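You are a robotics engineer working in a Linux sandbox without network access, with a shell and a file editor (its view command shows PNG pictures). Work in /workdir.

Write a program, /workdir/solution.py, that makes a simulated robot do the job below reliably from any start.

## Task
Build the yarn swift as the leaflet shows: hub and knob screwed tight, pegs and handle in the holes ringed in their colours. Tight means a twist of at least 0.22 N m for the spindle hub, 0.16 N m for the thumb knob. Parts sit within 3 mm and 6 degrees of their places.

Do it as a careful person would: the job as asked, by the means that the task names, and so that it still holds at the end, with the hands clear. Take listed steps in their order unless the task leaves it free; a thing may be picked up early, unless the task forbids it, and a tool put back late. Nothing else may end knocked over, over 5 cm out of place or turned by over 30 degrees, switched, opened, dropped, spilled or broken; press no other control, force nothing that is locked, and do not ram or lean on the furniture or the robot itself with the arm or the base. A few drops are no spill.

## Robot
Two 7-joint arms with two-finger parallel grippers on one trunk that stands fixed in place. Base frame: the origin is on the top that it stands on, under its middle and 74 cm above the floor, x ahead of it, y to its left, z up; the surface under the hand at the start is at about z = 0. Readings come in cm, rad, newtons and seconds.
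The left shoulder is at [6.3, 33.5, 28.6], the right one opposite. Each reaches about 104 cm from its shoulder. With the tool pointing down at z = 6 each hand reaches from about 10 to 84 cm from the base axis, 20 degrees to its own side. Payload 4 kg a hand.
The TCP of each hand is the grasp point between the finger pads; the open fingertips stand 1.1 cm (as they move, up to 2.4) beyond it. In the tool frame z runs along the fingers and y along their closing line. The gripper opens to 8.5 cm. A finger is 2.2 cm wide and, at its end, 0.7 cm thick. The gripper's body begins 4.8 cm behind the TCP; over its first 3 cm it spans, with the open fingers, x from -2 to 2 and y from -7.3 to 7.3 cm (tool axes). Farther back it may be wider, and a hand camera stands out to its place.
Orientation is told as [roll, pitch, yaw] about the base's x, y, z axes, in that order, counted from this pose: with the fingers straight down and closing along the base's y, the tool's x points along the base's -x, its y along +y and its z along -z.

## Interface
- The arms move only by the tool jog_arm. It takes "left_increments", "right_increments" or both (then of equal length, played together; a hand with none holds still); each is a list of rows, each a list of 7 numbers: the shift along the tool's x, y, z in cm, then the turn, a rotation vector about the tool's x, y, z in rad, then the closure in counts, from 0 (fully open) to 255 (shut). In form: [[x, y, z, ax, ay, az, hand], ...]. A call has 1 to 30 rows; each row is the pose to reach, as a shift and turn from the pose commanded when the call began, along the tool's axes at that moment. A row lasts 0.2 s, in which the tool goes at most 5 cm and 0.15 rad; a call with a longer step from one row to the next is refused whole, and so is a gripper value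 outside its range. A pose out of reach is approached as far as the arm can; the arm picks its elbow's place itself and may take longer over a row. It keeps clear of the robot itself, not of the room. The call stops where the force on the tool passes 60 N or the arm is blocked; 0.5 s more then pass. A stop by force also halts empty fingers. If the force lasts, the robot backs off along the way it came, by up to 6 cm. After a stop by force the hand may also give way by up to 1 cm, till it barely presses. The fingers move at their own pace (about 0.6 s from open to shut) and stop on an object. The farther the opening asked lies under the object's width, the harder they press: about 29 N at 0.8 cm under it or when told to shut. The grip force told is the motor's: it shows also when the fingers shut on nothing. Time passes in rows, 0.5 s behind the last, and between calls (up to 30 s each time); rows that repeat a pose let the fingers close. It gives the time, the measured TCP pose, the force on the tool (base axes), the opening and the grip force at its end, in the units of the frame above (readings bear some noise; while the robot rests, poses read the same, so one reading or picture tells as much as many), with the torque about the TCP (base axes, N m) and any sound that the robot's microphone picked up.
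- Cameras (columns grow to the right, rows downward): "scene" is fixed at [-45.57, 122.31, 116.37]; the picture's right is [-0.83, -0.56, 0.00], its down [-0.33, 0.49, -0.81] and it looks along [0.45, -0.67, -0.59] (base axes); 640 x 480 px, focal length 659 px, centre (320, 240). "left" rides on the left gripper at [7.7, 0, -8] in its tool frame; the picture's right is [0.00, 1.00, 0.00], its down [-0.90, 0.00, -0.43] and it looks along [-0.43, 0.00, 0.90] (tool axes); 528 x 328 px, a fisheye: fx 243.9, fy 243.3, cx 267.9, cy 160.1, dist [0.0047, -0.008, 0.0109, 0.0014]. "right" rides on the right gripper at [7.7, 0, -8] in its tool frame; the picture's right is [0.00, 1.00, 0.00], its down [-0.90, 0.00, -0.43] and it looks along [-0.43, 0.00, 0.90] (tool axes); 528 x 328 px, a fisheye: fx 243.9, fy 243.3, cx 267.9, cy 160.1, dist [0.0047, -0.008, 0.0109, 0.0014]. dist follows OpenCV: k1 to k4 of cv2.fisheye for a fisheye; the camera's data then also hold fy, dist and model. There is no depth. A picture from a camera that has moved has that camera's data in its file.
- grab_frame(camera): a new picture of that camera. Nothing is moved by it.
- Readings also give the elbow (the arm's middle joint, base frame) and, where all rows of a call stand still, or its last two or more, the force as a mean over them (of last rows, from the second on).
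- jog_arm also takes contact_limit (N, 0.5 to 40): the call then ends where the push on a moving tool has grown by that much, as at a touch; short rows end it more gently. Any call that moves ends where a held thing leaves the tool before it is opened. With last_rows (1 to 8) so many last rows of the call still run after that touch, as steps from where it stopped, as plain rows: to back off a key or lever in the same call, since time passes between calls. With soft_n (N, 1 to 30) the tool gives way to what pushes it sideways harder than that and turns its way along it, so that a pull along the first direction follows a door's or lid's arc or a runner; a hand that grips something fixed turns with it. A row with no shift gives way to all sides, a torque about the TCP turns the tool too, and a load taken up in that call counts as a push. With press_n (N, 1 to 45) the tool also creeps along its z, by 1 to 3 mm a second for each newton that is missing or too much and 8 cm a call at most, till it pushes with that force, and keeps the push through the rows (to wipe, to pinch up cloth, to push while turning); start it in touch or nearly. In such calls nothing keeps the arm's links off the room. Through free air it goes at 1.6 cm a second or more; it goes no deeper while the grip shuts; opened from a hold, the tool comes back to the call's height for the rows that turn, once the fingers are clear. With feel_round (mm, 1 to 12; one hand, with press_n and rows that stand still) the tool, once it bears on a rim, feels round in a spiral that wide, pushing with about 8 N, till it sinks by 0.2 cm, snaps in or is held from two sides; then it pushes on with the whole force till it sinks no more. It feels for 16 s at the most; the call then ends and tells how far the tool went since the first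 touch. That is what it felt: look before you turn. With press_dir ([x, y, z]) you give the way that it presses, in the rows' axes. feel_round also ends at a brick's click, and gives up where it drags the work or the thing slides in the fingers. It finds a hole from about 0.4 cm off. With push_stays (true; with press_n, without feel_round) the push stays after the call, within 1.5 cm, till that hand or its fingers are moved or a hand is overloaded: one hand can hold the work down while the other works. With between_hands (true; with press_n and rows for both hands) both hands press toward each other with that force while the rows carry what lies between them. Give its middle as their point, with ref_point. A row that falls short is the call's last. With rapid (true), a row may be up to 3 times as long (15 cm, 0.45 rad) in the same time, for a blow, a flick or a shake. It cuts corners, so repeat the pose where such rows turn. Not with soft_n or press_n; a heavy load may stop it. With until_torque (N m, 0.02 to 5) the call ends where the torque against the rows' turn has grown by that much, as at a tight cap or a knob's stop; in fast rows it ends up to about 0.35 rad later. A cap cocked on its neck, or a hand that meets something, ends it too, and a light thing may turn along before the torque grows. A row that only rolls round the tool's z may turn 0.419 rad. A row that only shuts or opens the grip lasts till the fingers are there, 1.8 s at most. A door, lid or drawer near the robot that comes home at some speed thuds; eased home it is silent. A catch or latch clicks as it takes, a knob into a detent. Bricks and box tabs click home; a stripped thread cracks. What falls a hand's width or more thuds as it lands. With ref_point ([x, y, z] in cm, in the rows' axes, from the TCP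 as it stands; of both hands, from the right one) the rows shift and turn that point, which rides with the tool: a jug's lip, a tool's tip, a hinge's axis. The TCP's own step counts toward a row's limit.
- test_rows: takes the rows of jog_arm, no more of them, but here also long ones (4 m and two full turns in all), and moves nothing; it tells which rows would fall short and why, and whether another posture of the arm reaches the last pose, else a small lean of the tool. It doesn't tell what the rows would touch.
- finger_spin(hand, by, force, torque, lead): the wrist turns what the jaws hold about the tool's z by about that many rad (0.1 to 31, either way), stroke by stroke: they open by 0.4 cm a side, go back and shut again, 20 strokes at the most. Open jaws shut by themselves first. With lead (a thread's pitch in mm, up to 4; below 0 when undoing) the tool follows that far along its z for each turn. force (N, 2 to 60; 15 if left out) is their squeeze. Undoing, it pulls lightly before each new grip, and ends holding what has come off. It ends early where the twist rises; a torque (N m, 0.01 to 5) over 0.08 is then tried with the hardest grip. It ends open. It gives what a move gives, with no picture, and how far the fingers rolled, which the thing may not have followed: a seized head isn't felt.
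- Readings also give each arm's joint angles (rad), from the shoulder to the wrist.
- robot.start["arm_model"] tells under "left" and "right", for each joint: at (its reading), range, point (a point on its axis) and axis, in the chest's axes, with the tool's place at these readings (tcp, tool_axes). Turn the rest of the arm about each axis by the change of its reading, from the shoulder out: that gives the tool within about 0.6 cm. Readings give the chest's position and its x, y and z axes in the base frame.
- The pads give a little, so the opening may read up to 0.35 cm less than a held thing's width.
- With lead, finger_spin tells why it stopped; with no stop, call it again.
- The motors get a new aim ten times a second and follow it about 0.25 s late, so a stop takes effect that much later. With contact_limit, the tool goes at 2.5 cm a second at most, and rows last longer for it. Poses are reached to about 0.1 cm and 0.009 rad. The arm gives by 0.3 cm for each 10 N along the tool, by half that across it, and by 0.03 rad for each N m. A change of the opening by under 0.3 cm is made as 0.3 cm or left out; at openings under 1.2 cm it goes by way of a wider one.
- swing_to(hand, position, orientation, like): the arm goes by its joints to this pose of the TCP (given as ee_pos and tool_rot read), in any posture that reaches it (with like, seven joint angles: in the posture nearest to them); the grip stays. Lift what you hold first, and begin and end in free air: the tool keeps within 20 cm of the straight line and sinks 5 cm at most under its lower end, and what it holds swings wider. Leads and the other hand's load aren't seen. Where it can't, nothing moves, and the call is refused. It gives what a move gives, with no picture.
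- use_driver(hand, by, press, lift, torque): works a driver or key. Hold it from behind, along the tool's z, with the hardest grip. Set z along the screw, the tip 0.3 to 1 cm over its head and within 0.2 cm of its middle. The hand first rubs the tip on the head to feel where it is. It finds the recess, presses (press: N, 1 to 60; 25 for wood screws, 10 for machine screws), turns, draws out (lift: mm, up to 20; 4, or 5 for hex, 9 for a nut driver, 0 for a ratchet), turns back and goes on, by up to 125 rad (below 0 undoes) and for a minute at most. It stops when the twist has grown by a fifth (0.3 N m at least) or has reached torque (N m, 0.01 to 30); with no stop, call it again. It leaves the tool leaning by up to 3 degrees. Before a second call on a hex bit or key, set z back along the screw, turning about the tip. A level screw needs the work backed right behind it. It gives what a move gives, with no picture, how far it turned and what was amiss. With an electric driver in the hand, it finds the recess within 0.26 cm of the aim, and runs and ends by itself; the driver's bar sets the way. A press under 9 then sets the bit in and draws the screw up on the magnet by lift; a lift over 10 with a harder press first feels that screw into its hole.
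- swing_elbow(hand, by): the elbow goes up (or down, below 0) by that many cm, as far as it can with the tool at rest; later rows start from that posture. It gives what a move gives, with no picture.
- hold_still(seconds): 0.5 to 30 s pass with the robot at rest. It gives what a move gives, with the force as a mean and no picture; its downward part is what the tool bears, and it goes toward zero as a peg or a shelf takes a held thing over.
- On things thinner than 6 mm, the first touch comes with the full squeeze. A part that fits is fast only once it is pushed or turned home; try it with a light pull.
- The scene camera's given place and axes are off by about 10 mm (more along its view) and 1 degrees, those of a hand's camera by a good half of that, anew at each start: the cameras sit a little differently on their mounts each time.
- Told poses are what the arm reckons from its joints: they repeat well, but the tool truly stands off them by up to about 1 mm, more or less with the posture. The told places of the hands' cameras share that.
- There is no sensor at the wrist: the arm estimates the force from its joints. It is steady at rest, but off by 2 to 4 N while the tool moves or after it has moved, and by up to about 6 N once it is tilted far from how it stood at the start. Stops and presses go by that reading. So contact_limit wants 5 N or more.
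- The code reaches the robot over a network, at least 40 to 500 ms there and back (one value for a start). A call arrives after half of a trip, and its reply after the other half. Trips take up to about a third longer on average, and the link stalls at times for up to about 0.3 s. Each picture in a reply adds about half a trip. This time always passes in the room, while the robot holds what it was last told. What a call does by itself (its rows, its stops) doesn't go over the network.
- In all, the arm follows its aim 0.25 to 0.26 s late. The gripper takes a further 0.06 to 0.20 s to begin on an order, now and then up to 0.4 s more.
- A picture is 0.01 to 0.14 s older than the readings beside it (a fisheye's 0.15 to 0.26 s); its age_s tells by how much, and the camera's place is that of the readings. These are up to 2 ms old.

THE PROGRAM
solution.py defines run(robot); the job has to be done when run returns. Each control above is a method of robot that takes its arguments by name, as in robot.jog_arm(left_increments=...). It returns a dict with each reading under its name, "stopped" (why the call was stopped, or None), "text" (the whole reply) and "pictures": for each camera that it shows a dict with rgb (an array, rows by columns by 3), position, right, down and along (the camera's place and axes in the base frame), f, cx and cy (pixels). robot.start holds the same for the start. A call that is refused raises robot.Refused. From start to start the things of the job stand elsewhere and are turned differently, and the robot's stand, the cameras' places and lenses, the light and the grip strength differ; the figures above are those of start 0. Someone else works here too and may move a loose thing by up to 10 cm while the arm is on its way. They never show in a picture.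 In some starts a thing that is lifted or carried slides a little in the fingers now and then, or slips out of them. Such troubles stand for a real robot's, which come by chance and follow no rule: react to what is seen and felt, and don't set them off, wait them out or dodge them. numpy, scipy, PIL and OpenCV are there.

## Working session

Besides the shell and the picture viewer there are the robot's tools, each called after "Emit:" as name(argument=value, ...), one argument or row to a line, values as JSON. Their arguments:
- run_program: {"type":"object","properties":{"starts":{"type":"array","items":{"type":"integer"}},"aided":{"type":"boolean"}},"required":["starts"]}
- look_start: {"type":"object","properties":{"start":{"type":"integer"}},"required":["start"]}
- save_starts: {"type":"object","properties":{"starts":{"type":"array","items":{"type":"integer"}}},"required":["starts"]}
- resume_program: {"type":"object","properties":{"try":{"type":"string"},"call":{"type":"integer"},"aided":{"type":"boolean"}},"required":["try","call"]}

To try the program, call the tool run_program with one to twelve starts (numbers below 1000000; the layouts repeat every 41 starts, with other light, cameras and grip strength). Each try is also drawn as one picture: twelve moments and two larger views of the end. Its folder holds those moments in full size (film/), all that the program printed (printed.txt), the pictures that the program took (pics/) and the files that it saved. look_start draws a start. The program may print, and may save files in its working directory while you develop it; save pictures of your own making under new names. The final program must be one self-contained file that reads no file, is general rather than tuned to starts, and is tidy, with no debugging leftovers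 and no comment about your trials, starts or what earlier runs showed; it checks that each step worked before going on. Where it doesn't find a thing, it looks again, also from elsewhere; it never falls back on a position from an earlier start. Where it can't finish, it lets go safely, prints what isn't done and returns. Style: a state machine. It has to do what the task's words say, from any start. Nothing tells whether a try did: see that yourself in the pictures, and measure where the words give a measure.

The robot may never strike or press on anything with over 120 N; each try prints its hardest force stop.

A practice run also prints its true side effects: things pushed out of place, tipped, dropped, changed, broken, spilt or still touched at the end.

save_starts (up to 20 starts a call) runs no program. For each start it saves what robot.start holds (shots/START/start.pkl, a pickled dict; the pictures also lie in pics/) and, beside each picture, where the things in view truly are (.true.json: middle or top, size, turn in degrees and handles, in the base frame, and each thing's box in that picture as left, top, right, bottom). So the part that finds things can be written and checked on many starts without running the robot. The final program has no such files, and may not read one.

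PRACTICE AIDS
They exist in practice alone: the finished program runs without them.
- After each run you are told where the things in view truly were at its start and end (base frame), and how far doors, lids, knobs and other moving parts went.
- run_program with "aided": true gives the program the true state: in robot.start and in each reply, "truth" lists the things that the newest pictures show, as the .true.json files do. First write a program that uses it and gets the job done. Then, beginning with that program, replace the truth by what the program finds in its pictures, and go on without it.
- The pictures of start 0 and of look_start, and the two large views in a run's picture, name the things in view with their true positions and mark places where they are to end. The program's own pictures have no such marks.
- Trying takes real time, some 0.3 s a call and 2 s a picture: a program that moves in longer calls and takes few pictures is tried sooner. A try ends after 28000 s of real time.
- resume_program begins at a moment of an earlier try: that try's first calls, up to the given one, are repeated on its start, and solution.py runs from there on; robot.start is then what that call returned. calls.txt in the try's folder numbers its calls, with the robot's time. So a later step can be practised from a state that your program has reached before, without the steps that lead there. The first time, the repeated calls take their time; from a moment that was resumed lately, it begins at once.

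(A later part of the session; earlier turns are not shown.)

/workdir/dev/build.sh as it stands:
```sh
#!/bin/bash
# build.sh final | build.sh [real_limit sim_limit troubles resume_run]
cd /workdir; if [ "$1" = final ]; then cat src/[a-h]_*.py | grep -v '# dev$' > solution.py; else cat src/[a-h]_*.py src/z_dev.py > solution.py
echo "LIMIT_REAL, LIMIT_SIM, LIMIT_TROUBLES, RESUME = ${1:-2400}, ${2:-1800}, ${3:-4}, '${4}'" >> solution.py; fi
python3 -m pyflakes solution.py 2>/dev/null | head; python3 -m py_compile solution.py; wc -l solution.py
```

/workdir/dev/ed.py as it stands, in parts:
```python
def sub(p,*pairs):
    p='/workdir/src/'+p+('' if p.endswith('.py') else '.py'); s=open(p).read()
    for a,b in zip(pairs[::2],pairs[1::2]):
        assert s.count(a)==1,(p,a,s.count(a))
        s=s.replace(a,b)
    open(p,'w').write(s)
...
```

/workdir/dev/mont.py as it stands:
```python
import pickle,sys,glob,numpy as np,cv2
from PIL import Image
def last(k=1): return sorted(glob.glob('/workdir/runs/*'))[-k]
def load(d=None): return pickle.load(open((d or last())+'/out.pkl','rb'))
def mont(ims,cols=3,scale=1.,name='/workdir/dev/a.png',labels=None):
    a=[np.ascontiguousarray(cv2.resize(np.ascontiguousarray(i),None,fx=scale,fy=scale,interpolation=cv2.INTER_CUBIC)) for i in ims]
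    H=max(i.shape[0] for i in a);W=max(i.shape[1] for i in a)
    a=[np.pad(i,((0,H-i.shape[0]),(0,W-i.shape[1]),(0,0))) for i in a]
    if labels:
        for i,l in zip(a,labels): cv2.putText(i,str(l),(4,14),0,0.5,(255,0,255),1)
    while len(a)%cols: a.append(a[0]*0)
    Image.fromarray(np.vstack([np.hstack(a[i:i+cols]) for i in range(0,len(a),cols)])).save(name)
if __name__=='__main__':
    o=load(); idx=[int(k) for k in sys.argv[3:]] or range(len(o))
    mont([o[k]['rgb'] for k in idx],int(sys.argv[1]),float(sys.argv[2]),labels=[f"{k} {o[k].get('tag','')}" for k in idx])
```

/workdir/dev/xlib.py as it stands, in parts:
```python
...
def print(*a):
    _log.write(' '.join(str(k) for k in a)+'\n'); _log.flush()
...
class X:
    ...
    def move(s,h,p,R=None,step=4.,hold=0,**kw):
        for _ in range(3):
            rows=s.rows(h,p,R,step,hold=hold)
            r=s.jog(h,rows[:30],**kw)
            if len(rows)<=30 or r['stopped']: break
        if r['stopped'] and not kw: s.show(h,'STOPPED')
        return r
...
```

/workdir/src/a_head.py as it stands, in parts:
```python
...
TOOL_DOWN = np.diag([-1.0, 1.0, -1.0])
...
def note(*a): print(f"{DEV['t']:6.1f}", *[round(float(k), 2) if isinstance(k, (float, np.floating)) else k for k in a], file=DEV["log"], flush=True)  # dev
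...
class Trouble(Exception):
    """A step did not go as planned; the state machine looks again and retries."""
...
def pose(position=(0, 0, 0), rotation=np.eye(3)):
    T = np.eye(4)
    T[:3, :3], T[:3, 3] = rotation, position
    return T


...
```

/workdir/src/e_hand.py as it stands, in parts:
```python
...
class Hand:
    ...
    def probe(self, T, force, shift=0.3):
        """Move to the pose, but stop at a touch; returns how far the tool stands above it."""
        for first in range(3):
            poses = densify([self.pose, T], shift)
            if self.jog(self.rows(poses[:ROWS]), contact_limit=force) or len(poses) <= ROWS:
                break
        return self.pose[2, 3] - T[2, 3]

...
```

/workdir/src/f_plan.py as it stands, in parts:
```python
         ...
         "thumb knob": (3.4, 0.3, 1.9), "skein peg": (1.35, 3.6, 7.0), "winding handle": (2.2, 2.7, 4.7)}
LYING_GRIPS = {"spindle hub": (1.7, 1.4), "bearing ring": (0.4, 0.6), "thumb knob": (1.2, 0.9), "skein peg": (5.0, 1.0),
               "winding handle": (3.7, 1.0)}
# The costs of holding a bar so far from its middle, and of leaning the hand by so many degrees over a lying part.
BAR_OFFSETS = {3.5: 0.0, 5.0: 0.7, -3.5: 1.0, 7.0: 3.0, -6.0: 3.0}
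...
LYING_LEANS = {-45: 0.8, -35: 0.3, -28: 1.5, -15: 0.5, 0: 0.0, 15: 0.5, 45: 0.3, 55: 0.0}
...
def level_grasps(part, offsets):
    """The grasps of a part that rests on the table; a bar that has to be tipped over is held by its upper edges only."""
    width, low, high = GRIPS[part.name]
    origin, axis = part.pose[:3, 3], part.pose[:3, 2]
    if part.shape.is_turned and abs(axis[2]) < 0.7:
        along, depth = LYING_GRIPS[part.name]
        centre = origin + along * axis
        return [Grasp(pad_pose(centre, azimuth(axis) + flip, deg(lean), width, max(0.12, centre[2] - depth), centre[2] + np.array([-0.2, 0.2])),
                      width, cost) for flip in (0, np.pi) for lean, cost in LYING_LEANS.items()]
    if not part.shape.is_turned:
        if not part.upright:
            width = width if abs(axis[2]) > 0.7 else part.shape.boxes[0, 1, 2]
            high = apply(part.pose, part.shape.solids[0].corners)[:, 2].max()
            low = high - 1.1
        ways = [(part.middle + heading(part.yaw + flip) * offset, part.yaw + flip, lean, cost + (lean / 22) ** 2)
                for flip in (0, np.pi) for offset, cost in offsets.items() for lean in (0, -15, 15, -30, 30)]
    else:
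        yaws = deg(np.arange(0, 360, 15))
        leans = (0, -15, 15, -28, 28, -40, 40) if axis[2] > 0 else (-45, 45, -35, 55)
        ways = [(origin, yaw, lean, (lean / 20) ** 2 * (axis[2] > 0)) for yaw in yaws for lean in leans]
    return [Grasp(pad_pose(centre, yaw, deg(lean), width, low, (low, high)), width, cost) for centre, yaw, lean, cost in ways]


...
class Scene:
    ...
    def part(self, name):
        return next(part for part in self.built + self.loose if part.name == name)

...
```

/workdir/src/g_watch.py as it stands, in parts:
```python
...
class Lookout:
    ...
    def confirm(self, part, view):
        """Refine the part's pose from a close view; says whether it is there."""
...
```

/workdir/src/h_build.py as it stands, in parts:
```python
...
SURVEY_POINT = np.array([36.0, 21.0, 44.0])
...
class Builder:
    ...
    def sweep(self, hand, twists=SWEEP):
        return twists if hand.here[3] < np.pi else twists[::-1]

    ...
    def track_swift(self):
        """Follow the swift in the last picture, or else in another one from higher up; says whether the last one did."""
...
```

```bash
cd /workdir; sed -n 1,330p src/h_build.py
```

```text
# ---------------------------------------------------------------- the state machine

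State = enum.Enum("State", "SURVEY CALIBRATE CHOOSE_SITE PLAN PICK SLIDE CARRY SET_DOWN TIP_OVER INSERT SCREW CHECK "
                           "TURN_ARMS INSPECT UNTANGLE RECOVER SEARCH GIVE_UP DONE")

SURVEY_POINT = np.array([36.0, 21.0, 44.0])
SWEEP = deg([90, 180, 270])
SEARCH_POINTS = [(36, 21), (36, -21), (38, 50), (38, -50), (20, 0), (48, 0), (5, 65), (5, -65)]
# Direction in degrees, radius and height about the arm's base, as for the left hand.
PARKING = [(60, 40, 34), (85, 40, 34), (60, 32, 36), (35, 30, 38), (110, 32, 36), (10, 28, 42), (-10, 27, 42), (-30, 27, 44)]
TROUBLES_PER_STEP, PATIENCE = 8, 2700.0  # so many mishaps at one step, and so many seconds in all
AT_THE_SWIFT = (State.INSERT, State.SCREW, State.CHECK, State.TURN_ARMS)
STROKE, SEATED = deg(235), 0.28
PALM = 4.87  # how far the palm lies behind the TCP
PALM_PRESS, PAD_PRESS = 0.75, 0.35  # how far the hand is sent on past a touch; the arm answers with about 23 N a cm


def is_pressed_by_palm(part):
    return part.name == "spindle hub"


class Builder:
    """Each state is a method that returns the next state; a Trouble leads to RECOVER."""

    def __init__(self, robot):
        self.robot, self.readings = robot, dict(robot.start)
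        self.hands = [Hand(robot, side, self.readings) for side in ("left", "right")]
        self.scene = Scene(self.hands)
        self.lookout = Lookout(self.scene)
        DEV["scene"] = self.scene  # dev
        self.todo = self.scene.todo
        self.hand, self.parked = None, set()
        self.move, self.fitting, self.wanted_askew = None, False, 0.0
        self.views = []
        self.calibrated, self.swift_lost = False, False
        self.put_off = set()
        self.troubles, self.shifts = 0, 0

    def run(self, state=State.SURVEY):
        while state is not State.DONE:
            note(state.name, self.todo[0].part if self.todo else "")  # dev
            try:
                state = getattr(self, state.name.lower())()
            except (Trouble, self.robot.Refused) as trouble:
                print(f"{state.name}: {trouble}")
                note("TROUBLE", state.name, trouble); DEV["troubles"] = DEV.get("troubles", 0) + 1  # dev
                self.swift_lost |= state in AT_THE_SWIFT
                self.troubles += 1
                state = State.DONE if state is State.GIVE_UP else State.RECOVER if self.troubles <= TROUBLES_PER_STEP else State.GIVE_UP
        print("Not done: " + ", ".join(step.part for step in self.todo) if self.todo else "The yarn swift is built.")

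    # ------------------------------------------------------------ getting about

    def use(self, hand):
        """Make this the hand at work, and park the other one out of its way."""
        for other in self.hands:
            if other is not hand and other not in self.parked:
                self.park(other)
        self.hand = hand
        self.parked.discard(hand)

    def park(self, hand):
        for direction, radius, height in PARKING:
            rest = np.array([hand.sign * deg(direction), radius, height, deg(115 if hand.here[3] < np.pi else 245), 0, 0])
            if self.scene.gap(gripper_boxes(FULL_OPENING), hand.place_of(rest), self.scene.obstacles(), 5) > 3 and self.travel(hand, rest):
                self.parked.add(hand)
                return
        raise Trouble(f"found no way to park the {hand.side} hand")

    def travel(self, hand, end):
        """Go to the hand coordinates by a free way; says whether there was one."""
        route = self.scene.route(hand, hand.here, end, hand.opening, hand.load, hand.hold)
        if route is None or not hand.reaches(route):
            return False
        hand.follow(route, *((3.0, 0.11) if hand.load else ()))
        hand.raise_elbow()
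        return True

    def untangle(self):
        """Bring the arm back into its plain posture, with the tool held out in line with the forearm, where that moves it least."""
        scene, hand = self.scene, max(self.hands, key=lambda hand: (hand.is_tangled, hand is self.hand))
        self.use(hand)
        side, obstacles = np.sign(np.pi - hand.here[3]), scene.obstacles()
        places = [np.array([hand.sign * direction, 52, 36, np.pi - side * np.pi / 2, 0, -side * deg(42)]) for direction in deg(np.arange(-60, 81, 20))]
        places.sort(key=lambda place: abs(place[0] - hand.here[0]))
        places = [place for place in places if scene.gap(gripper_boxes(hand.opening), hand.place_of(place), obstacles, 6) > 5][:3]
        if any(self.travel(hand, place) for place in places):
            places = [hand.here] * int(hand.is_tangled)
        else:
            hand.probe(shifted(hand.pose, UP * (32 - hand.pose[2, 3])), 15, 0.5)
        if hand.is_tangled and (hand.pose[2, 3] < 22 or not any(map(hand.swing, places)) or hand.is_tangled):
            raise Trouble(f"found no way to untangle the {hand.side} arm")
        return State.SEARCH

    def hover(self, hand, point, height, twist):
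        """Go to look down from over the point, as far as the hand reaches it and higher where something is in the way."""
        direction, radius = hand.coordinates(flat_pose(*point[:2]))[:2]
        obstacles = self.scene.obstacles()
        for lift, reach in itertools.product((0, 6, 12), (56, 48, 40)):
            end = np.array([direction, np.clip(radius, 31, reach), height + lift, twist, 0, 0])
            if self.scene.gap(gripper_boxes(hand.opening), hand.place_of(end), obstacles, 3) > 2.5:
                return self.travel(hand, end)
        return False

    def nearest_hand(self, point):
        return min(self.hands, key=lambda hand: abs(norm(point[:2] - hand.base[:2]) - 42) + 8 * (hand is not self.hand))

    def sweep(self, hand, twists=SWEEP):
        return twists if hand.here[3] < np.pi else twists[::-1]

    def observe(self, busy=None):
        """Take a picture with the hand at work, and follow the loose things in it."""
        view = self.hand.look()
        self.views = [view]
        self.lookout.notice_changes(view, busy)
        return view

    def track_swift(self):
        """Follow the swift in the last picture, or else in another one from higher up; says whether the last one did."""
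        hand, lookout = self.hand, self.lookout
        if lookout.track_swift(self.views):
            return True
        hand.follow([shifted(hand.pose, UP * 9)])
        self.observe(hand.load)
        if not lookout.track_swift(self.views) and not lookout.find_swift(self.views):
            self.swift_lost = True
            raise Trouble("the swift isn't where it stood")
        return False

    # ------------------------------------------------------------ the first look

    def survey(self):
        """Look over the whole table from high up, with both hands."""
        sweeps, self.views = {hand: self.sweep(hand) for hand in self.hands}, []
        for k in range(len(SWEEP)):
            paths = {}
            for hand, twists in sweeps.items():
                hand.closure = 220
                end = hand.coordinates(pose(SURVEY_POINT * (1, hand.sign, 1), TOOL_DOWN))
                end[3] = twists[k]
                risen = hand.here + (0, 0, np.clip(32 - hand.here[2], 0, 8), 0, 0, 0)
                paths[hand] = densify([hand.pose] + [hand.place_of(c) for c in between([risen, end])])
            follow(paths)
            self.views += [hand.look(labelled=False) for hand in self.hands]
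        self.parked.clear()
        self.lookout.survey(self.views)
        if self.scene.leaflet.pose is None:
            print("The leaflet isn't seen.")
        return State.CALIBRATE if self.lookout.bars else State.SEARCH

    def calibrate(self):
        """Look at a bar from close by and from all sides, which tells how each camera sits on its hand."""
        for hand in self.hands:
            self.use(hand)
            bar = min(self.lookout.bars, key=lambda bar: abs(norm(bar.middle - hand.base) - 40))
            for twist, height in zip(self.sweep(hand, deg([65, 140, 220, 295])), (9, 18, 9, 13)):
                if self.hover(hand, bar.middle, height, twist):
                    self.views.append(hand.look())
        matched = calibrate(self.lookout.bars, self.views, self.scene.things, (0.6, 0.3, 0.1))
        for hand in self.hands: note("mount", hand.side, hand.correction[:3, 3], np.degrees(rotvec(hand.correction)), matched)  # dev
        if matched < 0.5:
            self.views = []
            raise Trouble("the pictures of the bars don't agree")
        for part in self.scene.loose:
            if part.shape.is_turned and part.hole is None:
                part.pose = None
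        self.lookout.seek(self.views, 0.65)
        self.calibrated = True
        return State.SEARCH

    def search(self):
        """Look for whatever is lost where it was last seen, and for what is needed now all over the table as well."""
        lookout, scene = self.lookout, self.scene
        places = [part.last_seen for part in self.missing if part.last_seen is not None]
        places = [scene.site[:3, 3]] * self.swift_lost + places if scene.built else places
        for k, point in enumerate(map(np.array, places + SEARCH_POINTS)):
            if k >= len(places) and self.calibrated:
                self.put_off.update(lookout.lost)
            if not self.missing and not self.swift_lost:
                break
            self.look_round(point)
            self.swift_lost = self.swift_lost and not (lookout.track_swift(self.views) or lookout.find_swift(self.views))
            lookout.seek(self.views, 0.6 if k < len(places) else 0.68)
        if self.missing or self.swift_lost:
            self.troubles += 2
            raise Trouble("didn't find the " + ", the ".join([part.name for part in self.missing] + ["swift"] * self.swift_lost))
        return State.CALIBRATE if not self.calibrated else State.PLAN if scene.built else State.CHOOSE_SITE

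    @property
    def missing(self):
        """The lost things, but for those that were looked for in vain and aren't needed yet."""
        due = self.todo[0].part if self.todo else None
        at_hand = any(part.name == due and part.pose is not None for part in self.scene.loose)
        needed = [] if at_hand else [due] + ["peg block"] * (due == "skein peg")
        return [part for part in self.lookout.lost if part not in self.put_off or part.name in needed or not self.scene.built]

    def look_round(self, point):
        """Take pictures of the point from three sides."""
        hand, self.views = self.nearest_hand(point), []
        self.use(hand)
        hand.open(1.2)
        for twist in self.sweep(hand):
            if self.hover(hand, point, 22, twist):
                self.views.append(hand.look())

    def choose_site(self):
        scene = self.scene
        scene.site, stays = scene.best_site()
        if stays and not scene.blockers(self.todo[0]):
            self.build_in(scene.part("studded foot bar"))
        return State.PLAN

    # ------------------------------------------------------------ one part after the other

    def build_in(self, part):
        self.scene.loose.remove(part)
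        self.scene.built.append(part)
        part.step = self.todo.pop(0)
        if part.step.entry:
            part.pose = flat_pose(*self.scene.place(part.step)[:3, 3], part.yaw)
        self.troubles = self.shifts = 0
        note("BUILT", part.name)  # dev

    def is_on_thread(self, part):
        step = self.todo[0]
        return step.thread and part.name == step.part and self.scene.lift(part, step) < step.thread + 0.2

    def plan(self):
        """Choose the next move: clear the way, fit the next part, or first put it where it can be gripped for that."""
        scene = self.scene
        if any(hand.is_tangled for hand in self.hands):
            return State.UNTANGLE
        if self.missing or self.swift_lost:
            return State.SEARCH
        if not self.todo:
            return State.INSPECT
        if self.readings["time_s"] > PATIENCE:
            return State.GIVE_UP
        step = self.todo[0]
        parts = [part for part in scene.things if part in scene.loose and part.name == step.part]
        parts.sort(key=lambda part: scene.room_of(part, FOOTPRINTS))
        for part in parts if step.entry else ():
            if not step.thread and scene.lift(part, step) < SEATED:
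                self.build_in(part)
                return State.PLAN
            self.fitting = True
            if self.is_on_thread(part):
                if self.choose(part, [(0.0, part.pose)], True, lifted=False):
                    return State.PICK
                raise Trouble(f"found no way to the {part.name} on its thread")
        blockers = scene.blockers(step)
        if self.shifts < 6 and any(self.choose_spot(part) for part in blockers):
            return State.PICK
        if any(scene.room_of(part, [step.part]) < -2.3 and (part.cloud[:, 2].max() > scene.place(step)[2, 3]) for part in blockers):
            raise Trouble(f"can't clear the place of the {step.part}")
        self.fitting = True
        if any(self.choose(part, scene.seats(step, part), step.thread > 0) for part in parts):
            return State.PICK
        neighbours = [other for other in scene.things if other in scene.loose and other.name not in (step.part, "skein peg")
                      and is_near(other, parts[0])]
        parts[0].dead_ends.append(parts[0].pose)
        if self.shifts < 10 and any(self.choose_spot(part) for part in parts[:1] + neighbours):
            return State.PICK
        angle = scene.freeing_turn(parts[0])
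        if self.shifts < 10 and angle is not None:
            self.wanted_askew = scene.askew + angle
            return State.TURN_ARMS
        parts[0].lose()
        raise Trouble(f"found no way to take the {step.part}")

    def choose_spot(self, part):
        """Plan to put the part somewhere else on the table."""
        scene, self.fitting = self.scene, False
        if part.shape.is_turned:
            found = any(self.choose(part, scene.spots(part, lying)) for lying in (False, True)[:1 + (not part.upright)])
        else:
            found = self.choose(part, scene.spots(part)) or self.choose(part, scene.slides(part), lifted=False)
        self.shifts += found
        return found

    def choose(self, part, goals, straight=False, lifted=True):
        """Take the best move of the part to one of the goals for which the way is free and in reach."""
        scene = self.scene
        for move in itertools.islice(scene.moves(part, goals, self.hand, straight, lifted), 16):
            hand, grasp, place = move.hand, part.pose @ inverse(move.hold), move.goal @ inverse(move.hold)
            self.use(hand)
            approach = scene.route(hand, hand.here, hand.coordinates(shifted(grasp, UP * LOOK_HEIGHT)), move.opening)
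            carry = approach and ([place] * scene.can_slide(move) if not lifted else scene.route(
                hand, hand.coordinates(grasp), hand.coordinates(shifted(place, UP * LOOK_HEIGHT)), move.width, part, move.hold))
            note("   try", part.name, hand.side, DEV["cost"], "from", hand.coordinates(grasp), "to", hand.coordinates(place), "open", move.opening, bool(approach), bool(carry))  # dev
            if carry and hand.reaches(approach) and hand.reaches([*approach, *[grasp] * 3, *carry, *[place] * 3]):
                self.move = move
                return True
        return False

    def take(self):
        """Go over the move's part, look at it closely and grip it; says False if it has to be planned anew."""
        part, hand, hold, width, opening = self.move[:5]
        scene = self.scene
        scene.tried.append((hand, part.pose @ inverse(hold)))
        hand.open(opening)
        if not self.travel(hand, hand.coordinates(shifted(part.pose @ inverse(hold), UP * LOOK_HEIGHT))):
            raise Trouble(f"found no way to the {part.name}")
        before, view = part.pose, self.observe(part)
        if part in scene.built:
            if not self.track_swift():
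                return False
        elif not self.lookout.confirm(part, view):
            self.lookout.lose(part)
            raise Trouble(f"the {part.name} isn't where it was")
        grasp = part.pose @ inverse(hold)
        if self.missing or norm(part.pose[:3, 3] - before[:3, 3]) > 1.5 or scene.shaft_gap(grasp, opening, scene.obstacles(part)) < 0.05:
            self.troubles += 0.3
            return False
        hand.follow([shifted(grasp, UP * (LOOK_HEIGHT - 1))])
        short = hand.probe(grasp, 8, 0.5)
        if short > 0.3:
            if part in scene.loose:
                self.lookout.lose(part)
            raise Trouble(f"the fingers met something {short:.1f} cm above the {part.name}")
        note("   grasp off", hand.pose[:3, 3] - grasp[:3, 3])  # dev
        hand.grip(part, width)
        return True

    def pick(self):
        if not self.take():
            return State.PLAN
        hand = self.hand
        if self.is_on_thread(hand.load):
```

```bash
cd /workdir; sed -n 331,660p src/h_build.py; cat src/z_dev.py
```

```text
            self.regrip(hand.load.pose[2, 3])
            return State.SCREW
        if not self.move.lifted:
            return State.SLIDE
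        hand.hold = shifted(hand.hold, -np.array([0, apply(hand.hold, hand.load.shape.middle)[1], 0]))
        hand.follow([shifted(hand.pose, UP * 1.5)], 0.75)
        return State.CARRY

    def slide(self):
        """Draw the load along the table to its goal, and let go of it."""
        hand, part = self.hand, self.hand.load
        hand.follow([shifted(hand.pose, self.move.goal[:3, 3] - part.pose[:3, 3])], 0.8)
        self.leave(part)
        return State.PLAN

    def carry(self):
        """Bring the load over its goal."""
        hand, step = self.hand, self.todo[0]
        tool = self.move.goal @ inverse(hand.hold)
        if not self.travel(hand, hand.coordinates(step.lookout_pose(tool) if self.fitting else shifted(tool, UP * 2.5))):
            raise Trouble(f"found no way to carry the {hand.load.name}")
        return State.INSERT if self.fitting and step.entry else State.SET_DOWN

    def measure_hold(self, view):
        hand = self.hand
        if not self.lookout.measure_hold(hand, view):
            raise Trouble(f"the {hand.load.name} isn't seen between the fingers")

    def aim(self, goals):
        """The tool pose that brings the load, as it is held now, to the nearest of the goals that has room."""
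        hand, scene = self.hand, self.scene
        options = [(cost + 2 * norm(rotvec(inverse(hand.load.pose) @ move.goal)), move)
                   for cost, move in scene.goal_costs(self.move._replace(hold=hand.hold), goals)]
        obstacles = scene.obstacles(hand.load)
        for _, move in sorted(options, key=lambda option: option[0]):
            if scene.drop_room(move, obstacles) < np.inf:
                self.move = move
                return move.goal @ inverse(move.hold)
        return None

    def approach(self, tool, height):
        """Hold the load at that height above its goal."""
        hand, above = self.hand, shifted(tool, UP * height)
        change = inverse(hand.pose) @ above
        if norm(rotvec(change)) < 0.1 and norm(change[:3, 3]) < 5:
            hand.follow([pose(np.r_[above[:2, 3], max(above[2, 3], hand.pose[2, 3] - 1)], above[:3, :3]), above], 1.0)
        elif not self.travel(hand, hand.coordinates(above)):
            raise Trouble(f"found no way to bring the {hand.load.name} into line")

    def let_go(self):
        hand = self.hand
        hand.open(self.move.width + 1.0)
        hand.follow([shifted(hand.pose, UP * 1.0), shifted(hand.pose, UP * LOOK_HEIGHT)], 2.0)

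    def leave(self, part):
        """Let go of the part on the table and see where it stands; says whether it is there."""
        self.let_go()
        part.pose = resting(part.shape, self.move.goal[:3, :3], *part.middle[:2])
        if not self.lookout.confirm(part, self.observe(part)):
            part.lose()
        return part.pose is not None

    def set_down(self):
        """Lower the load onto the table."""
        hand, part, goal = self.hand, self.hand.load, self.move.goal
        self.measure_hold(self.observe(part))
        if part.shape.is_turned:
            rotation = righted(part.pose, np.pi / 2 * (goal[2, 2] < 0.7))
            middle = apply(goal, part.shape.middle)
            goals = [(0.0, resting(part.shape, turn(UP * yaw) @ rotation, *middle[:2])) for yaw in deg(np.arange(0, 360, 30))]
        else:
            goals = [(0.0, goal)]
        tool = self.aim(goals)
        if tool is None:
            tool = shifted(hand.pose, -UP * part.cloud[:, 2].min())
        self.approach(tool, 1.2)
        short = hand.probe(shifted(tool, -UP * 0.6), 5.5, 0.2) - 0.6
        note("   set down", short)  # dev
        if short > 1.0:
            raise Trouble(f"the {part.name} met something {short:.1f} cm above the table")
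        if is_tipped(part, goal):
            return State.TIP_OVER
        if self.leave(part) and self.fitting:
            self.build_in(part)
            self.scene.site = part.pose
        return State.PLAN

    def tip_over(self):
        """Draw the fingers back along the table, so that the upper one tips the bar over the edge on which it stands."""
        hand, part = self.hand, self.hand.load
        hand.open(self.move.width + 0.6)
        part.lose()
        back = shifted(hand.pose, -4.5 * heading(azimuth(hand.pose[:3, 2])) + UP * 0.3)
        hand.follow([back], 0.5)
        hand.follow([shifted(back, UP * LOOK_HEIGHT)], 2.0)
        return State.SEARCH

    def insert(self):
        """Line the load up with its place, seen in one picture with it, and lower it there.

        What a picture tells least well is the distance, so further attempts aim a little nearer to the camera and farther.
        """
        hand, part, step, scene = self.hand, self.hand.load, self.todo[0], self.scene
        for nudge in (0, 0.15, -0.15, 0.3, -0.3):
            for is_first, gap in ((True, 0.8), (False, 0.3)):
                view = self.observe(part)
                if is_first or not step.has_tenon:
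                    self.measure_hold(view)
                self.track_swift()
                if is_first and part.name == "winding handle":
                    self.lookout.find_crank(self.views)
                seats = scene.seats(step, part)
                tool = self.aim(seats if part.shape.is_turned else [min(seats, key=lambda seat: abs(wrap(azimuth(seat[1][:, 0]) - part.yaw)))])
                if tool is None or step.thread and tool[2, 2] > -0.975:
                    raise Trouble(f"the {part.name} has turned too far in the fingers")
                tool = shifted(tool, nudge * heading(azimuth(tool[:3, 0])))
                self.approach(tool, step.entry - step.thread + gap)
            note("   over", (hand.pose[:3, 3] - tool[:3, 3]))  # dev
            if self.plug(tool, step) if step.has_tenon else self.lower(tool, step):
                self.move = self.move._replace(lifted=False)
                return State.SCREW if step.thread else State.CHECK
            above = step.lookout_pose(tool)
            hand.follow([pose(np.r_[hand.pose[:2, 3], above[2, 3]], tool[:3, :3]), above], 0.7)
        raise Trouble(f"the {part.name} doesn't go into its place")

    def lower(self, tool, step):
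        """Lower the load by touch, feeling round where it bears on a rim; says whether it gets down to its place.

        An arm that has canted in the fingers sticks just above it, and sinks the rest of the way when it is let go.
        """
        hand = self.hand
        short = hand.probe(shifted(tool, -UP * 0.7), 5.5, 0.25) - 0.7
        note("   lowered", short, hand.reading("ft_force"))  # dev
        for _ in range(2):
            if short > 0.25:
                hand.jog(hand.rows([hand.pose] * 5), press_n=7, feel_round=3, press_dir=list(-hand.pose[2, :3]))
                short = hand.pose[2, 3] - tool[2, 3]
                note("   felt", short, hand.pose[:2, 3] - tool[:2, 3])  # dev
        return short < (0.8 if step.part in ARMS else 0.35)

    def plug(self, tool, step):
        """Lower a tenon most of the way into its hole; says whether it goes in.

        The arm gives way too easily to be felt, so a picture tells. Its hole moves outwards as it is pushed down;
        a tenon that bears on the rim is drawn that way and back, so that the arm can spring up round it.
        """
        hand, scene = self.hand, self.scene
        outwards = heading(azimuth(scene.place(step)[:3, 3] - scene.site[:3, 3]))
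        short = hand.probe(shifted(tool, UP * 0.35 + outwards * 0.04), 5.5, 0.2)
        sag = self.lookout.sag(step, self.observe(hand.load))
        note("   plugged", short, "sag", sag, hand.reading("ft_force"), truth(hand.load)); first = hand.pose  # dev
        if short + sag > 0.3:
            hand.follow([shifted(hand.pose, outwards * way) for way in (0.3, -0.15, 0.05)], 0.04)
            sag = self.lookout.sag(step, self.observe(hand.load))
            note("   rubbed", short, "sag", sag, hand.reading("ft_force"), (hand.pose - first)[:3, 3], truth(hand.load))  # dev
        return short + sag < 0.45

    def screw(self):
        """Turn the part down its thread stroke by stroke, pressing so that the foot stays put, and tighten it."""
        hand, part, step = self.hand, self.hand.load, self.todo[0]
        seat = self.scene.place(step)[2, 3]
        level, turned = min(seat + step.thread, part.pose[2, 3]), 0.0
        hand.jog(hand.rows([shifted(hand.pose, -UP * 0.2)]))
        while turned < step.thread / PITCH + 4:
            before = hand.here[3]
            stopped = self.stroke(np.clip(before - TWIST_LOW, 0.1, STROKE), ROW_TURN, 1.3 * step.tight if level < seat + 0.3 else None)
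            turns = max(0.5, before - hand.here[3]) / (2 * np.pi)
            level = hand.pose[2, 3] + PALM - SPINDLE_LENGTH if turned and is_pressed_by_palm(part) else max(seat, level - PITCH * turns)
            turned += turns
            note("   stroke", np.degrees(before - hand.here[3]), "turns", turned, "at", hand.pose[:3, 3], hand.reading("ft_force"), hand.reading("torque"), hand.opening, hand.reading("elbow")); self.peek()  # dev
            if stopped and self.tighten(step, level):
                return State.CHECK
            self.regrip(level)
        raise Trouble(f"the {part.name} doesn't get tight")

    def peek(self):  # dev
        if DEV["truth"] and abs(self.hand.here[3] - TWIST_LOW) > 0.7: self.hand.look(False); note("      ", [(t["name"][:5], t["yaw"], t["centre"][2]) for t in DEV["truth"] if t["name"] in ("spindle hub", "thumb knob", "studded foot bar", "lower arm")])  # dev

    def stroke(self, angle, pace, twist=None):
        """Turn the load clockwise, following its thread; says whether the twist against it grew by that much."""
        hand = self.hand
        axis, count = pose(hand.load.pose[:3, 3]), int(angle / pace) + 1
        poses = [axis @ flat_pose(0, 0, -PITCH * a / (2 * np.pi), -a) @ inverse(axis) @ hand.pose for a in np.linspace(0, angle, count + 1)[1:]]
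        stop = hand.jog(hand.rows(poses), **({"until_torque": twist} if twist else {}))
        if stop and "torque" not in stop:
            raise Trouble(f"the hand can't turn on ({stop})")
        return stop is not None

    def regrip(self, level, twist=TWIST_HIGH):
        """Let go of the part whose underside is at that level, roll back to that twist, grip it again and press on it.

        The hub is pressed with the palm on its spindle, which leaves all of the pads' friction for the twist.
        """
        hand, part = self.hand, self.hand.load
        width, low, _ = GRIPS[part.name]
        yaw = tool_angles(hand.pose)[0]
        back = max(0.0, twist - hand.here[3])
        part.pose = flat_pose(*part.pose[:2, 3], level, part.yaw)
        by_palm = is_pressed_by_palm(part)
        press = PALM_PRESS if by_palm and level < self.scene.place(self.todo[0])[2, 3] + 0.3 else PAD_PRESS
        grasp = tool_pose(part.pose[:3, 3] + UP * (SPINDLE_LENGTH - PALM if by_palm else low + fingertip(width)), yaw)
        hand.open(width + 1.3)
        above, count = shifted(grasp, UP * (0.8 + PALM_PRESS)), int(back / 0.2) + 1
        rolls = [above @ flat_pose(0, 0, 0, -back * k / count) for k in range(1, count + 1)]
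        if hand.jog(hand.rows(densify([hand.pose, above]) + rolls)):
            raise Trouble("the hand can't roll back")
        hand.raise_elbow()
        grasp = grasp @ flat_pose(0, 0, 0, -back)
        hand.jog(hand.rows([shifted(grasp, UP * lift) for lift in ((0.3, 0.0, -press / 2, -press) if by_palm else (0.3, 0.0))]))
        hand.grip(part, width)
        if not by_palm:
            hand.jog(hand.rows([shifted(hand.pose, -UP * press)]))

    def tighten(self, step, level):
        """Turn on slowly as hard as the pads hold; says whether the part stands up to more than its twist, before and twice after."""
        proof = 1.15 * step.tight
        for angle, twist in ((0.4, proof), (0.4, None), (0.4, None), (0.28, proof), (0.28, proof)):
            self.regrip(level, deg(150))
            before = self.hand.here[3]  # dev
            held = self.stroke(angle, 0.05, twist)
            note("   tighten", twist, held, np.degrees(before - self.hand.here[3]), self.hand.pose[:3, 3], self.hand.reading("ft_force"), self.hand.reading("torque"), self.hand.opening); self.peek()  # dev
            if twist and not held:
                return False
        return True

    def check(self):
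        """Let go, and see that the part sits in its place."""
        part, step = self.hand.load, self.todo[0]
        self.let_go()
        self.observe(part)
        self.track_swift()
        height = self.lookout.height_over(part, step, self.views)
        if height is None:
            part.pose = self.scene.place(step)
            part.lose()
            raise Trouble(f"the {part.name} isn't in its place")
        if height > SEATED:
            raise Trouble(f"the {part.name} sits {height:.1f} cm too high")
        self.build_in(part)
        return State.PLAN

    # ------------------------------------------------------------ the end

    def inspect(self):
        """Look at the whole swift from two sides: are the pegs and the handle in, and the arms over the foot bars?"""
        scene = self.scene
        hand = self.nearest_hand(scene.site[:3, 3])
        self.use(hand)
        hand.open(1.2)
        self.views = [hand.look() for twist in self.sweep(hand, deg([110, 230])) if self.hover(hand, scene.site[:3, 3], 30, twist)]
        self.track_swift()
        for part in scene.built[8:]:
            score, sight = likeness(part, self.views, scene.things)
            note("   inspect", part.name, score, sight)  # dev
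            if sight > 0.3 and score < 0.35:
                scene.built.remove(part)
                scene.loose.append(part)
                self.todo.append(min(STEPS[8:], key=lambda step: norm((scene.place(step) - part.pose)[:3, 3])))
                part.lose()
        if self.todo:
            raise Trouble("something has come out of its hole")
        note("   askew", np.degrees(scene.askew))  # dev
        if abs(scene.askew) > deg(2.5) and self.shifts < 8:
            self.wanted_askew = 0.0
            return State.TURN_ARMS
        self.park(hand)
        return State.DONE

    def turn_arms(self):
        """Turn the arms about the spindle: back over the foot bars, or out of the way of a part that has fallen."""
        def angle():
            return np.clip(wrap(self.wanted_askew - scene.askew, np.pi), -0.8, 0.8)

        scene, lookout = self.scene, self.lookout
        self.shifts += 1
        if not any(self.choose(arm, [(0.0, scene.about_spindle(angle()) @ arm.pose)], lifted=False) for arm in scene.arms):
            raise Trouble("found no way to turn the arms")
        if self.take():
            hand, whole = self.hand, angle()
            hand.load = None
            hand.follow([scene.about_spindle(whole * k / 12) @ hand.pose for k in range(1, 13)])
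            lookout.move_swift(lookout.riders("lower arm") + lookout.riders("upper arm"), scene.about_spindle(whole))
            self.let_go()
        return State.PLAN

    # ------------------------------------------------------------ when something goes wrong

    def recover(self):
        """Put down what is held, or else get clear and look again."""
        hand, self.views = self.hand, []
        if hand is None:
            return State.SURVEY
        hand.raise_elbow()
        if hand.load and not self.move.lifted:
            part = hand.load
            self.let_go()
            part.lose()
        if hand.load:
            part, self.fitting = hand.load, False
            hand.probe(shifted(hand.pose, UP * 5), 15, 0.5)
            if any(self.aim(self.scene.spots(part, lying)) is not None for lying in (False, True)[:1 + part.shape.is_turned]):
                return State.CARRY
            raise Trouble(f"found no place to put the {part.name} down")
        if hand.opening > 0.45 and hand.closure == SHUT:
            hand.open(hand.opening + 1.0)
        hand.probe(shifted(hand.pose, UP * np.clip(16 - hand.pose[2, 3], 0, LOOK_HEIGHT)), 15, 0.5)
        return State.UNTANGLE if hand.is_tangled and self.scene.table is not None else State.SEARCH

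    def give_up(self):
        """Lower what is held till it rests, let go of it, and draw back."""
        hand = self.hand
        if hand and hand.load:
            hand.probe(shifted(hand.pose, -UP * hand.load.cloud[:, 2].min()), 6, 0.5)
            self.let_go()
        if hand:
            self.park(hand)
        return State.DONE


def run(robot):
    Builder(robot).run()


import pickle, time, traceback, sys, glob, types
class Watchdog(BaseException): pass
class Guard:
    def __init__(s, robot): s.robot, s.start, s.Refused, s.t0, s.n = robot, robot.start, robot.Refused, time.time(), 0
    def __getattr__(s, name):
        def call(**kw):
            s.n += 1
            if s.n > 1500 or time.time() - s.t0 > LIMIT_REAL or DEV["t"] > LIMIT_SIM or DEV.get("troubles", 0) > LIMIT_TROUBLES:
                raise Watchdog(f"calls {s.n} real {time.time() - s.t0:.0f} sim {DEV['t']} troubles {DEV.get('troubles')}")
            reply = getattr(s.robot, name)(**kw)
            DEV["calls"] = s.n
            return reply
        return call
class Saver(pickle.Pickler):
    def persistent_id(s, o):
        if isinstance(o, Guard): return ("robot",)
        if isinstance(o, Shape): return next((("shape", k) for k, v in SHAPES.items() if v is o), None)
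        if isinstance(o, type) and globals().get(o.__name__) is o and o.__module__ == __name__: return ("class", o.__name__)
        if isinstance(o, View): return ("view",)
        if isinstance(o, Step): return ("step", next(k for k, v in enumerate(STEPS) if v is o))
class Loader(pickle.Unpickler):
    def persistent_load(s, k):
        return s.robot if k[0] == "robot" else SHAPES[k[1]] if k[0] == "shape" else globals()[k[1]] if k[0] == "class" else STEPS[k[1]] if k[0] == "step" else None
_plan = Builder.plan
def plan(self):
    try:
        for k in ("pictures", "truth"): self.hands[0].readings.pop(k, None)
        Saver(open(f"state_{DEV['t']:07.1f}.pkl", "wb")).dump(self); note("   saved, call", DEV.get("calls"), "real", time.time() - self.robot.t0)
    except Exception as e: note("save failed", repr(e))
    return _plan(self)
Builder.plan = plan
def run(robot):
    DEV["log"] = open("log.txt", "w"); robot = Guard(robot)
    try:
        if robot.start["time_s"] > 5:
            DEV["t"] = robot.start["time_s"]
            name = min(glob.glob(f"/workdir/runs/{RESUME}/state_*.pkl"), key=lambda n: abs(float(n[-11:-4]) - DEV["t"])); note(name)
            loader = Loader(open(name, "rb")); loader.robot = robot; builder = loader.load(); builder.views = []; builder.readings = builder.hands[0].readings; builder.put_off = getattr(builder, "put_off", set()); DEV["scene"] = builder.scene
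            builder.hands[0].readings.update(robot.start); builder.run(State.PLAN)
        else:
            Builder(robot).run()
    except (Exception, Watchdog): note(traceback.format_exc()); print(traceback.format_exc()[-500:])
    note("END real", time.time() - robot.t0)
    pickle.dump(DEV["pics"], open("out.pkl", "wb"))
```

```bash
cd /workdir; cat dev/dv.py | head -40; cat dev/ps.py; cat dev/ed.py
```

```text
import sys,glob,pickle,json,time
sys.path.insert(0,'/workdir/dev')
from mont import mont,load
import numpy as np
np.set_printoptions(precision=3,suppress=True,linewidth=200)
def src(*names):
    g={'__name__':'sol'}
    for f in sorted(glob.glob('/workdir/src/*.py')):
        if f.split('/')[-1][0] in names[0]: exec(compile(open(f).read(),f,'exec'),g)
    return g
def truths(o):
    T={}
    for p in o:
        for t in p['truth'] or []: T[(t['name'],tuple(t['centre']))]=t
    return list(T.values())
def tpose(S,t):
    n=t['name'].replace('yarn swift leaflet','leaflet'); sh=S['SHAPES'][n]
    yaw=np.radians(t['yaw'])+(np.pi/2 if n in('leaflet','peg block') else 0)
    R=S['turn']([0,0,yaw])
    if t['tilt']>45: R=R@S['turn']([0,np.pi/2,0])
    c=np.array(t['centre'],float)
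    T=S['pose'](c-R@sh.middle,R)
    T[2,3]+=t['foot_top_z'][0]-S['apply'](T,sh.corners)[:,2].min()
    return n,T
class FH: pass
def views_of(S,o,tint_from=None):
    H={}
    for h in('left','right'):
        ps=[p for p in o if p['hand']==h]
        if not ps: continue
        f=FH(); f.side=h; f.correction=np.eye(4); M=[]
        for p in ps:
            st=p['st']; tool=S['pose'](st[h+'_ee_pos'],S['Rotation'].from_euler('xyz',st[h+'_tool_rot']).as_matrix()@S['TOOL_DOWN'])
            M.append(S['inverse'](tool)@S['camera_pose'](p))
        M=np.array(M); f.told_mount=S['pose'](M[:,:3,3].mean(0),S['Rotation'].from_matrix(M[:,:3,:3]).mean().as_matrix()); H[h]=f
    V=[]
    for p in o:
        f=H[p['hand']]; f.opening=p['st'][p['hand']+'_width']; V.append(S['View'](p,f))
    for h,f in H.items(): f.table_tint=S['table_tint']([v for v in V if v.hand is f])
    for v in V: v.label()
"""planning-only whole runs: ps.py mode seed layouts...   mode letters: m mirror, v someone moves, s slips, d detail"""
from dv import *
import io,contextlib,collections,traceback
S=src('abcdefgh'); norm,pose,UP,inverse,apply=[S[k] for k in('norm','pose','UP','inverse','apply')]; Rot=S['Rotation']
TAB=pickle.load(open('tables.pkl','rb')); mode=sys.argv[1]
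class Fake:
    class Refused(Exception): pass
    def __init__(s,k):
        s.start=pickle.load(open(f'/workdir/shots/{k}/start.pkl','rb')); s.t=0; s.near=[]; s.r={k:v for k,v in s.start.items() if k.startswith(('left_','right_'))}; s.slip=None
    def test_rows(s,**k): return {'text':'every row is in reach'}
    def swing_elbow(s,hand,by):
        j=list(s.r[hand+'_joint angles']); j[2]=0; s.r[hand+'_joint angles']=j; return {**s.r,'time_s':s.t,'text':'','stopped':None}
    def swing_to(s,hand,position,orientation,like):
        s.log.append('SWING'); s.r.update({hand+'_joint angles':like,hand+'_ee_pos':position,hand+'_tool_rot':orientation}); return {**s.r,'time_s':s.t,'text':'','stopped':None}
    def jog_arm(s,**k):
        b=s.b; sc=b.scene
        for h in b.hands:
            rows=k.get(h.side+'_increments')
            if not rows: continue
            assert len(rows)<=30
            T0=h.pose; tw=h.here[3]; ob=None
            for n,r in enumerate(rows):
                T=T0@pose(r[:3],S['turn'](r[3:6])); tw+=S['wrap'](h.coordinates(T)[3]-tw)
                if sc.table is not None and n%2==0 and b.calibrated:
                    me=[h.load]+([b.move.part] if b.move else [])
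                    ob=sc.obstacles(*me) if ob is None else ob
                    g=sc.gap(S['gripper_boxes'](h.opening),T,ob)
                    if g<0.02 and s.state not in('INSERT','SET_DOWN','CHECK','SCREW') or g<=0 and s.state in ('SCREW','CHECK') and r[2]<0.01: 'CHECK'==s.state and 'ring' in b.todo[0].part or s.near.append(s.state[:4]+':'+(b.todo[0].part[:5] if b.todo else ''))
                    if 'r' in mode and h.strain(T)==np.inf: s.near.append('reach'+s.state[:4])
            j=list(s.r[h.side+'_joint angles']); j[6]=(np.pi-tw)*h.sign
            c=rows[-1][6]; w=8.6*(1-c/255) if c<255 else b.move.width
            if s.slip and h.load and s.state=='CARRY': w=0; s.drop(h.load); s.slip=None
            s.r.update({h.side+'_ee_pos':T[:3,3],h.side+'_tool_rot':Rot.from_matrix(T[:3,:3]@S['TOOL_DOWN']).as_euler('xyz'),h.side+'_joint angles':j,h.side+'_width':w})
        s.t+=0.2*len(rows or k['left_increments'])+0.8
        return {**s.r,'time_s':s.t,'text':'','stopped':'torque' if 'until_torque' in k else None}
    def scatter(s,part,centre,sigma,rests):
        sc=s.b.scene; ob=sc.obstacles(part); ob[:,3]=0; old=part.pose
        for n in range(999):
            part.pose=rests(centre()+rng.normal(0,sigma*(1+n/50),2))
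            if S['box_gap'](part.shape.boxes,part.pose,ob,1)>0.15 and sc.on_table(part.middle,2): break
        else: part.pose=old
        s.true[part]=part.pose
    def drop(s,part):
        st=S['stances'](part.shape); name=part.name; long=part.shape.size[0]>9; yaw=part.yaw; c=part.middle[:2]; goal=s.b.move.goal[:2,3]
        st=st[:1] if name=='bearing ring' else st[1:] if name in('skein peg','winding handle','spindle hub') else st[:1]*2+st
        R=st[rng.integers(len(st))][:3,:3]; s.log.append('DROP%s%.0f'%(name[:5],R[2,2]))
        s.scatter(part,lambda:c+(goal-c)*rng.uniform(0,.7)**2,2 if long else 4,lambda c:S['resting'](part.shape,S['turn']([0,0,yaw+rng.normal(0,.3 if long else 3)])@R,*c))
def run(k,seed):
    global rng; rng=np.random.default_rng(seed*100+k); R=Fake(k); LOG=io.StringIO(); S['DEV']['log']=LOG; R.log=[]; R.true={}
    T={}
    for f in glob.glob(f'/workdir/shots/{k}/pics/*.true.json'):
        for t in json.load(open(f))['things']: T[(t['name'],tuple(t['centre']))]=t
    things=[tpose(S,t) for t in T.values() if t['name'].replace('yarn swift leaflet','leaflet') in S['SHAPES']]
    L=dict(things)['leaflet']; table=TAB.get(k,S['flat_pose'](L[0,3]-30.5,L[1,3])); M=np.diag([1,-1 if 'm' in mode else 1,1,1.])
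    table=M@table@M; things=[(n,S['shifted'](M@P@M,np.r_[rng.normal(0,.1,2),0])) for n,P in things]
    b=R.b=S['Builder'](R); sc=b.scene; lk=b.lookout
    def survey(v):
        sc.table=table; left=list(things)
        for p in [sc.leaflet,sc.block]+sc.loose:
            i=next((i for i,(n,P) in enumerate(left) if n==p.name),None)
            if i is None: p.pose=S['flat_pose'](40,45); continue
            p.pose=left.pop(i)[1]
            if p.name=='skein peg': p.hole=1
        R.true={p:p.pose for p in sc.loose}
    def seek(v,least,parts=None):
        for p in lk.lost: p.pose=R.true[p]
    def height_over(part,step,v,least=0): part.pose=S['flat_pose'](*sc.place(step)[:3,3],part.yaw); return 0
    lk.survey=survey; lk.seek=seek; lk.confirm=lambda p,v:True; lk.notice_changes=lambda *a:0; lk.track_swift=lambda v:True; lk.measure_hold=lambda *a:True; lk.sag=lambda *a:0; lk.height_over=height_over; lk.find_crank=lambda *a:0
    S['calibrate']=lambda *a:1; S['likeness']=lambda *a:(1,1); S['Hand'].look=lambda *a,**k:None
    def lose(part):
        if R.true.get(part) is not part.pose and R.state!='CARRY':
            R.true[part]=part.pose
            if R.state=='TIP_OVER':
                roll=S['rotvec'](S['turn']([0,0,-part.yaw])@part.pose[:3,:3])[0]; roll=np.sign(roll)*np.floor(abs(roll)/(np.pi/2))*np.pi/2
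                R.true[part]=S['resting'](part.shape,S['turn']([0,0,part.yaw])@S['turn']([roll,0,0]),*part.middle[:2])
        part.last_seen,part.pose,part.hole=part.middle,None,None
    S['Part'].lose=lose
    moves=set(rng.choice(13,2,replace=False)) if 'v' in mode else set(); slips=set(rng.choice(13,2,replace=False)) if 's' in mode else set()
    tangles=set(rng.choice(13,3,replace=False)) if 't' in mode else set()
    for st in S['State']:
        if st.name=='DONE': continue
        def wrap(f,name):
            def g():
                R.state=name; n=len(sc.built)
                if name=='PLAN' and n in moves and b.todo:
                    moves.discard(n); p=next(p for p in sc.loose if p.name==b.todo[0].part)
                    if p.hole is None and p.pose is not None:
                        P=p.pose; R.log.append('MOVE'+p.name[:5]); R.scatter(p,lambda:S['heading'](rng.uniform(0,7))[:2]*rng.uniform(5,10),0.01,lambda c:S['shifted'](P,np.r_[c,0]))
                if name=='CHECK' and n in tangles: tangles.discard(n); j=list(R.r[b.hand.side+'_joint angles']); j[4]=2.5; R.r[b.hand.side+'_joint angles']=j
                if name=='CARRY' and n in slips: slips.discard(n); R.slip=1
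                if name=='PICK' and not b.fitting: R.log.append(b.move.part.name[:5]+'>')
                if name=='PICK' and b.fitting and S['DEV']['cost']>6: R.log.append('%s$%.0f'%(b.move.part.name[:5],S['DEV']['cost']))
                if name in('TURN_ARMS','TIP_OVER','SLIDE'): R.log.append(name[:4])
                return f()
            return g
        setattr(b,st.name.lower(),wrap(getattr(b,st.name.lower()),st.name))
    out=io.StringIO(); t0=time.time()
    with contextlib.redirect_stdout(out):
        try: b.run()
        except Exception: print(traceback.format_exc()[-700:])
    lines=[l for l in out.getvalue().strip().split('\n') if 'slipped' not in l]; ok=lines[-1].startswith('The yarn')
    print(k,'OK ' if ok else 'BAD','%.0fs/%.0f'%(R.t,time.time()-t0),' '.join(R.log),dict(collections.Counter(R.near)) or '',dict(collections.Counter(lines[:-1] if ok else lines)) or '',flush=True)
    if 'd' in mode: open('ps.log','w').write(LOG.getvalue()); pickle.dump([(p.name,p.pose) for p in sc.things]+[(p.name,R.true[p]) for p in sc.loose if p.pose is None],open('ps.pkl','wb'))
    return b
if __name__=='__main__':
    for k in [int(a) for a in sys.argv[3:]] or range(30): run(k,int(sys.argv[2]))
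def sub(p,*pairs):
    p='/workdir/src/'+p+('' if p.endswith('.py') else '.py'); s=open(p).read()
    for a,b in zip(pairs[::2],pairs[1::2]):
        assert s.count(a)==1,(p,a,s.count(a))
        s=s.replace(a,b)
    open(p,'w').write(s)
def fn(p,name,new):
    """replace the def called name (up to the next def/class/comment rule at the same or lower indent)"""
    import re
    p='/workdir/src/'+p+('' if p.endswith('.py') else '.py'); s=open(p).read()
    m=list(re.finditer(r'^( *)def %s\('%name,s,re.M)); assert len(m)==1,(name,len(m)); m=m[0]
    n=re.compile(r'\n+^ {0,%d}[^ \n]'%len(m.group(1)),re.M).search(s,m.end())
    e=n.start() if n else len(s)-1
    open(p,'w').write(s[:m.start()]+new.strip('\n')+s[e:])
```

```bash
cd /workdir/dev; cat > e1.py <<'EOF'
from ed import *
sub('e_hand', "for first in range(3):", "for _ in range(3):")
sub('h_build',
"SURVEY_POINT = np.array([36.0, 21.0, 44.0])", "SURVEY_POINTS = np.array([(36.0, 21.0, 44.0), (43.0, 26.0, 42.0)])",
"        self.troubles, self.shifts = 0, 0\n", "        self.troubles, self.shifts, self.surveys = 0, 0, 0\n",
"            except (Trouble, self.robot.Refused) as trouble:\n", "            except Exception as trouble:  # whatever goes wrong, the hands have to let go and get clear\n",
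"""                note("TROUBLE", state.name, trouble);""", """                note("TROUBLE", state.name, trouble, "" if isinstance(trouble, Trouble) else "CRASH " + __import__("traceback").format_exc());""",
'''        """Look over the whole table from high up, with both hands."""
        sweeps, self.views = {hand: self.sweep(hand) for hand in self.hands}, []
''', '''        """Look over the whole table from high up, with both hands; a second time from elsewhere if the leaflet isn't seen."""
        sweeps, self.views = {hand: self.sweep(hand) for hand in self.hands}, []
        point = SURVEY_POINTS[self.surveys % len(SURVEY_POINTS)]
        self.surveys += 1
''',
"pose(SURVEY_POINT * (1, hand.sign, 1), TOOL_DOWN)", "pose(point * (1, hand.sign, 1), TOOL_DOWN)",
'''        if self.scene.leaflet.pose is None:
            print("The leaflet isn't seen.")
''', '''        if self.scene.leaflet.pose is None and self.surveys < len(SURVEY_POINTS):
            raise Trouble("the leaflet isn't seen")
''',
'''        if part in scene.built:
            if not self.track_swift():
                return False
        elif not self.lookout.confirm(part, view):
''', '''        if part.pose is None or part in scene.built and not self.track_swift():
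            return False
        if part in scene.loose and not self.lookout.confirm(part, view):
''')
EOF
python3 e1.py; cd ..; dev/build.sh 3300 1900 9; cp -r src dev/src_034
cd dev; cat > e2.py <<'EOF'
from ed import *
sub('f_plan',
'''LYING_GRIPS = {"spindle hub": (1.7, 1.4), "bearing ring": (0.4, 0.6), "thumb knob": (1.2, 0.9), "skein peg": (5.0, 1.0),
               "winding handle": (3.7, 1.0)}
''', '''# Where along a lying part the pads may hold it, the best place first, and how far they reach below its axis.
LYING_GRIPS = {"spindle hub": ((1.7,), 1.4), "bearing ring": ((0.4,), 0.6), "thumb knob": ((1.2,), 0.9),
               "skein peg": ((5.0, 6.9, 2.8), 1.0), "winding handle": ((3.7,), 1.0)}
''',
'''        along, depth = LYING_GRIPS[part.name]
        centre = origin + along * axis
''', '''        places, depth = LYING_GRIPS[part.name]
''',
'''                      width, cost) for flip in (0, np.pi) for lean, cost in LYING_LEANS.items()]
''', '''                      width, cost + 1.5 * (k > 0))
                for k, centre in enumerate(origin + np.outer(places, axis)) for flip in (0, np.pi) for lean, cost in LYING_LEANS.items()]
''')
EOF
python3 e2.py
export OMP_NUM_THREADS=1
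nohup sh -c 'python3 ps.py mvs 1 5 20 21; python3 ps.py mvs 2 8 11; python3 ps.py vs 2 8; python3 ps.py vs 3; python3 ps.py mvs 4' > ps_a.txt 2>&1 &
```

```text
2494 solution.py
```

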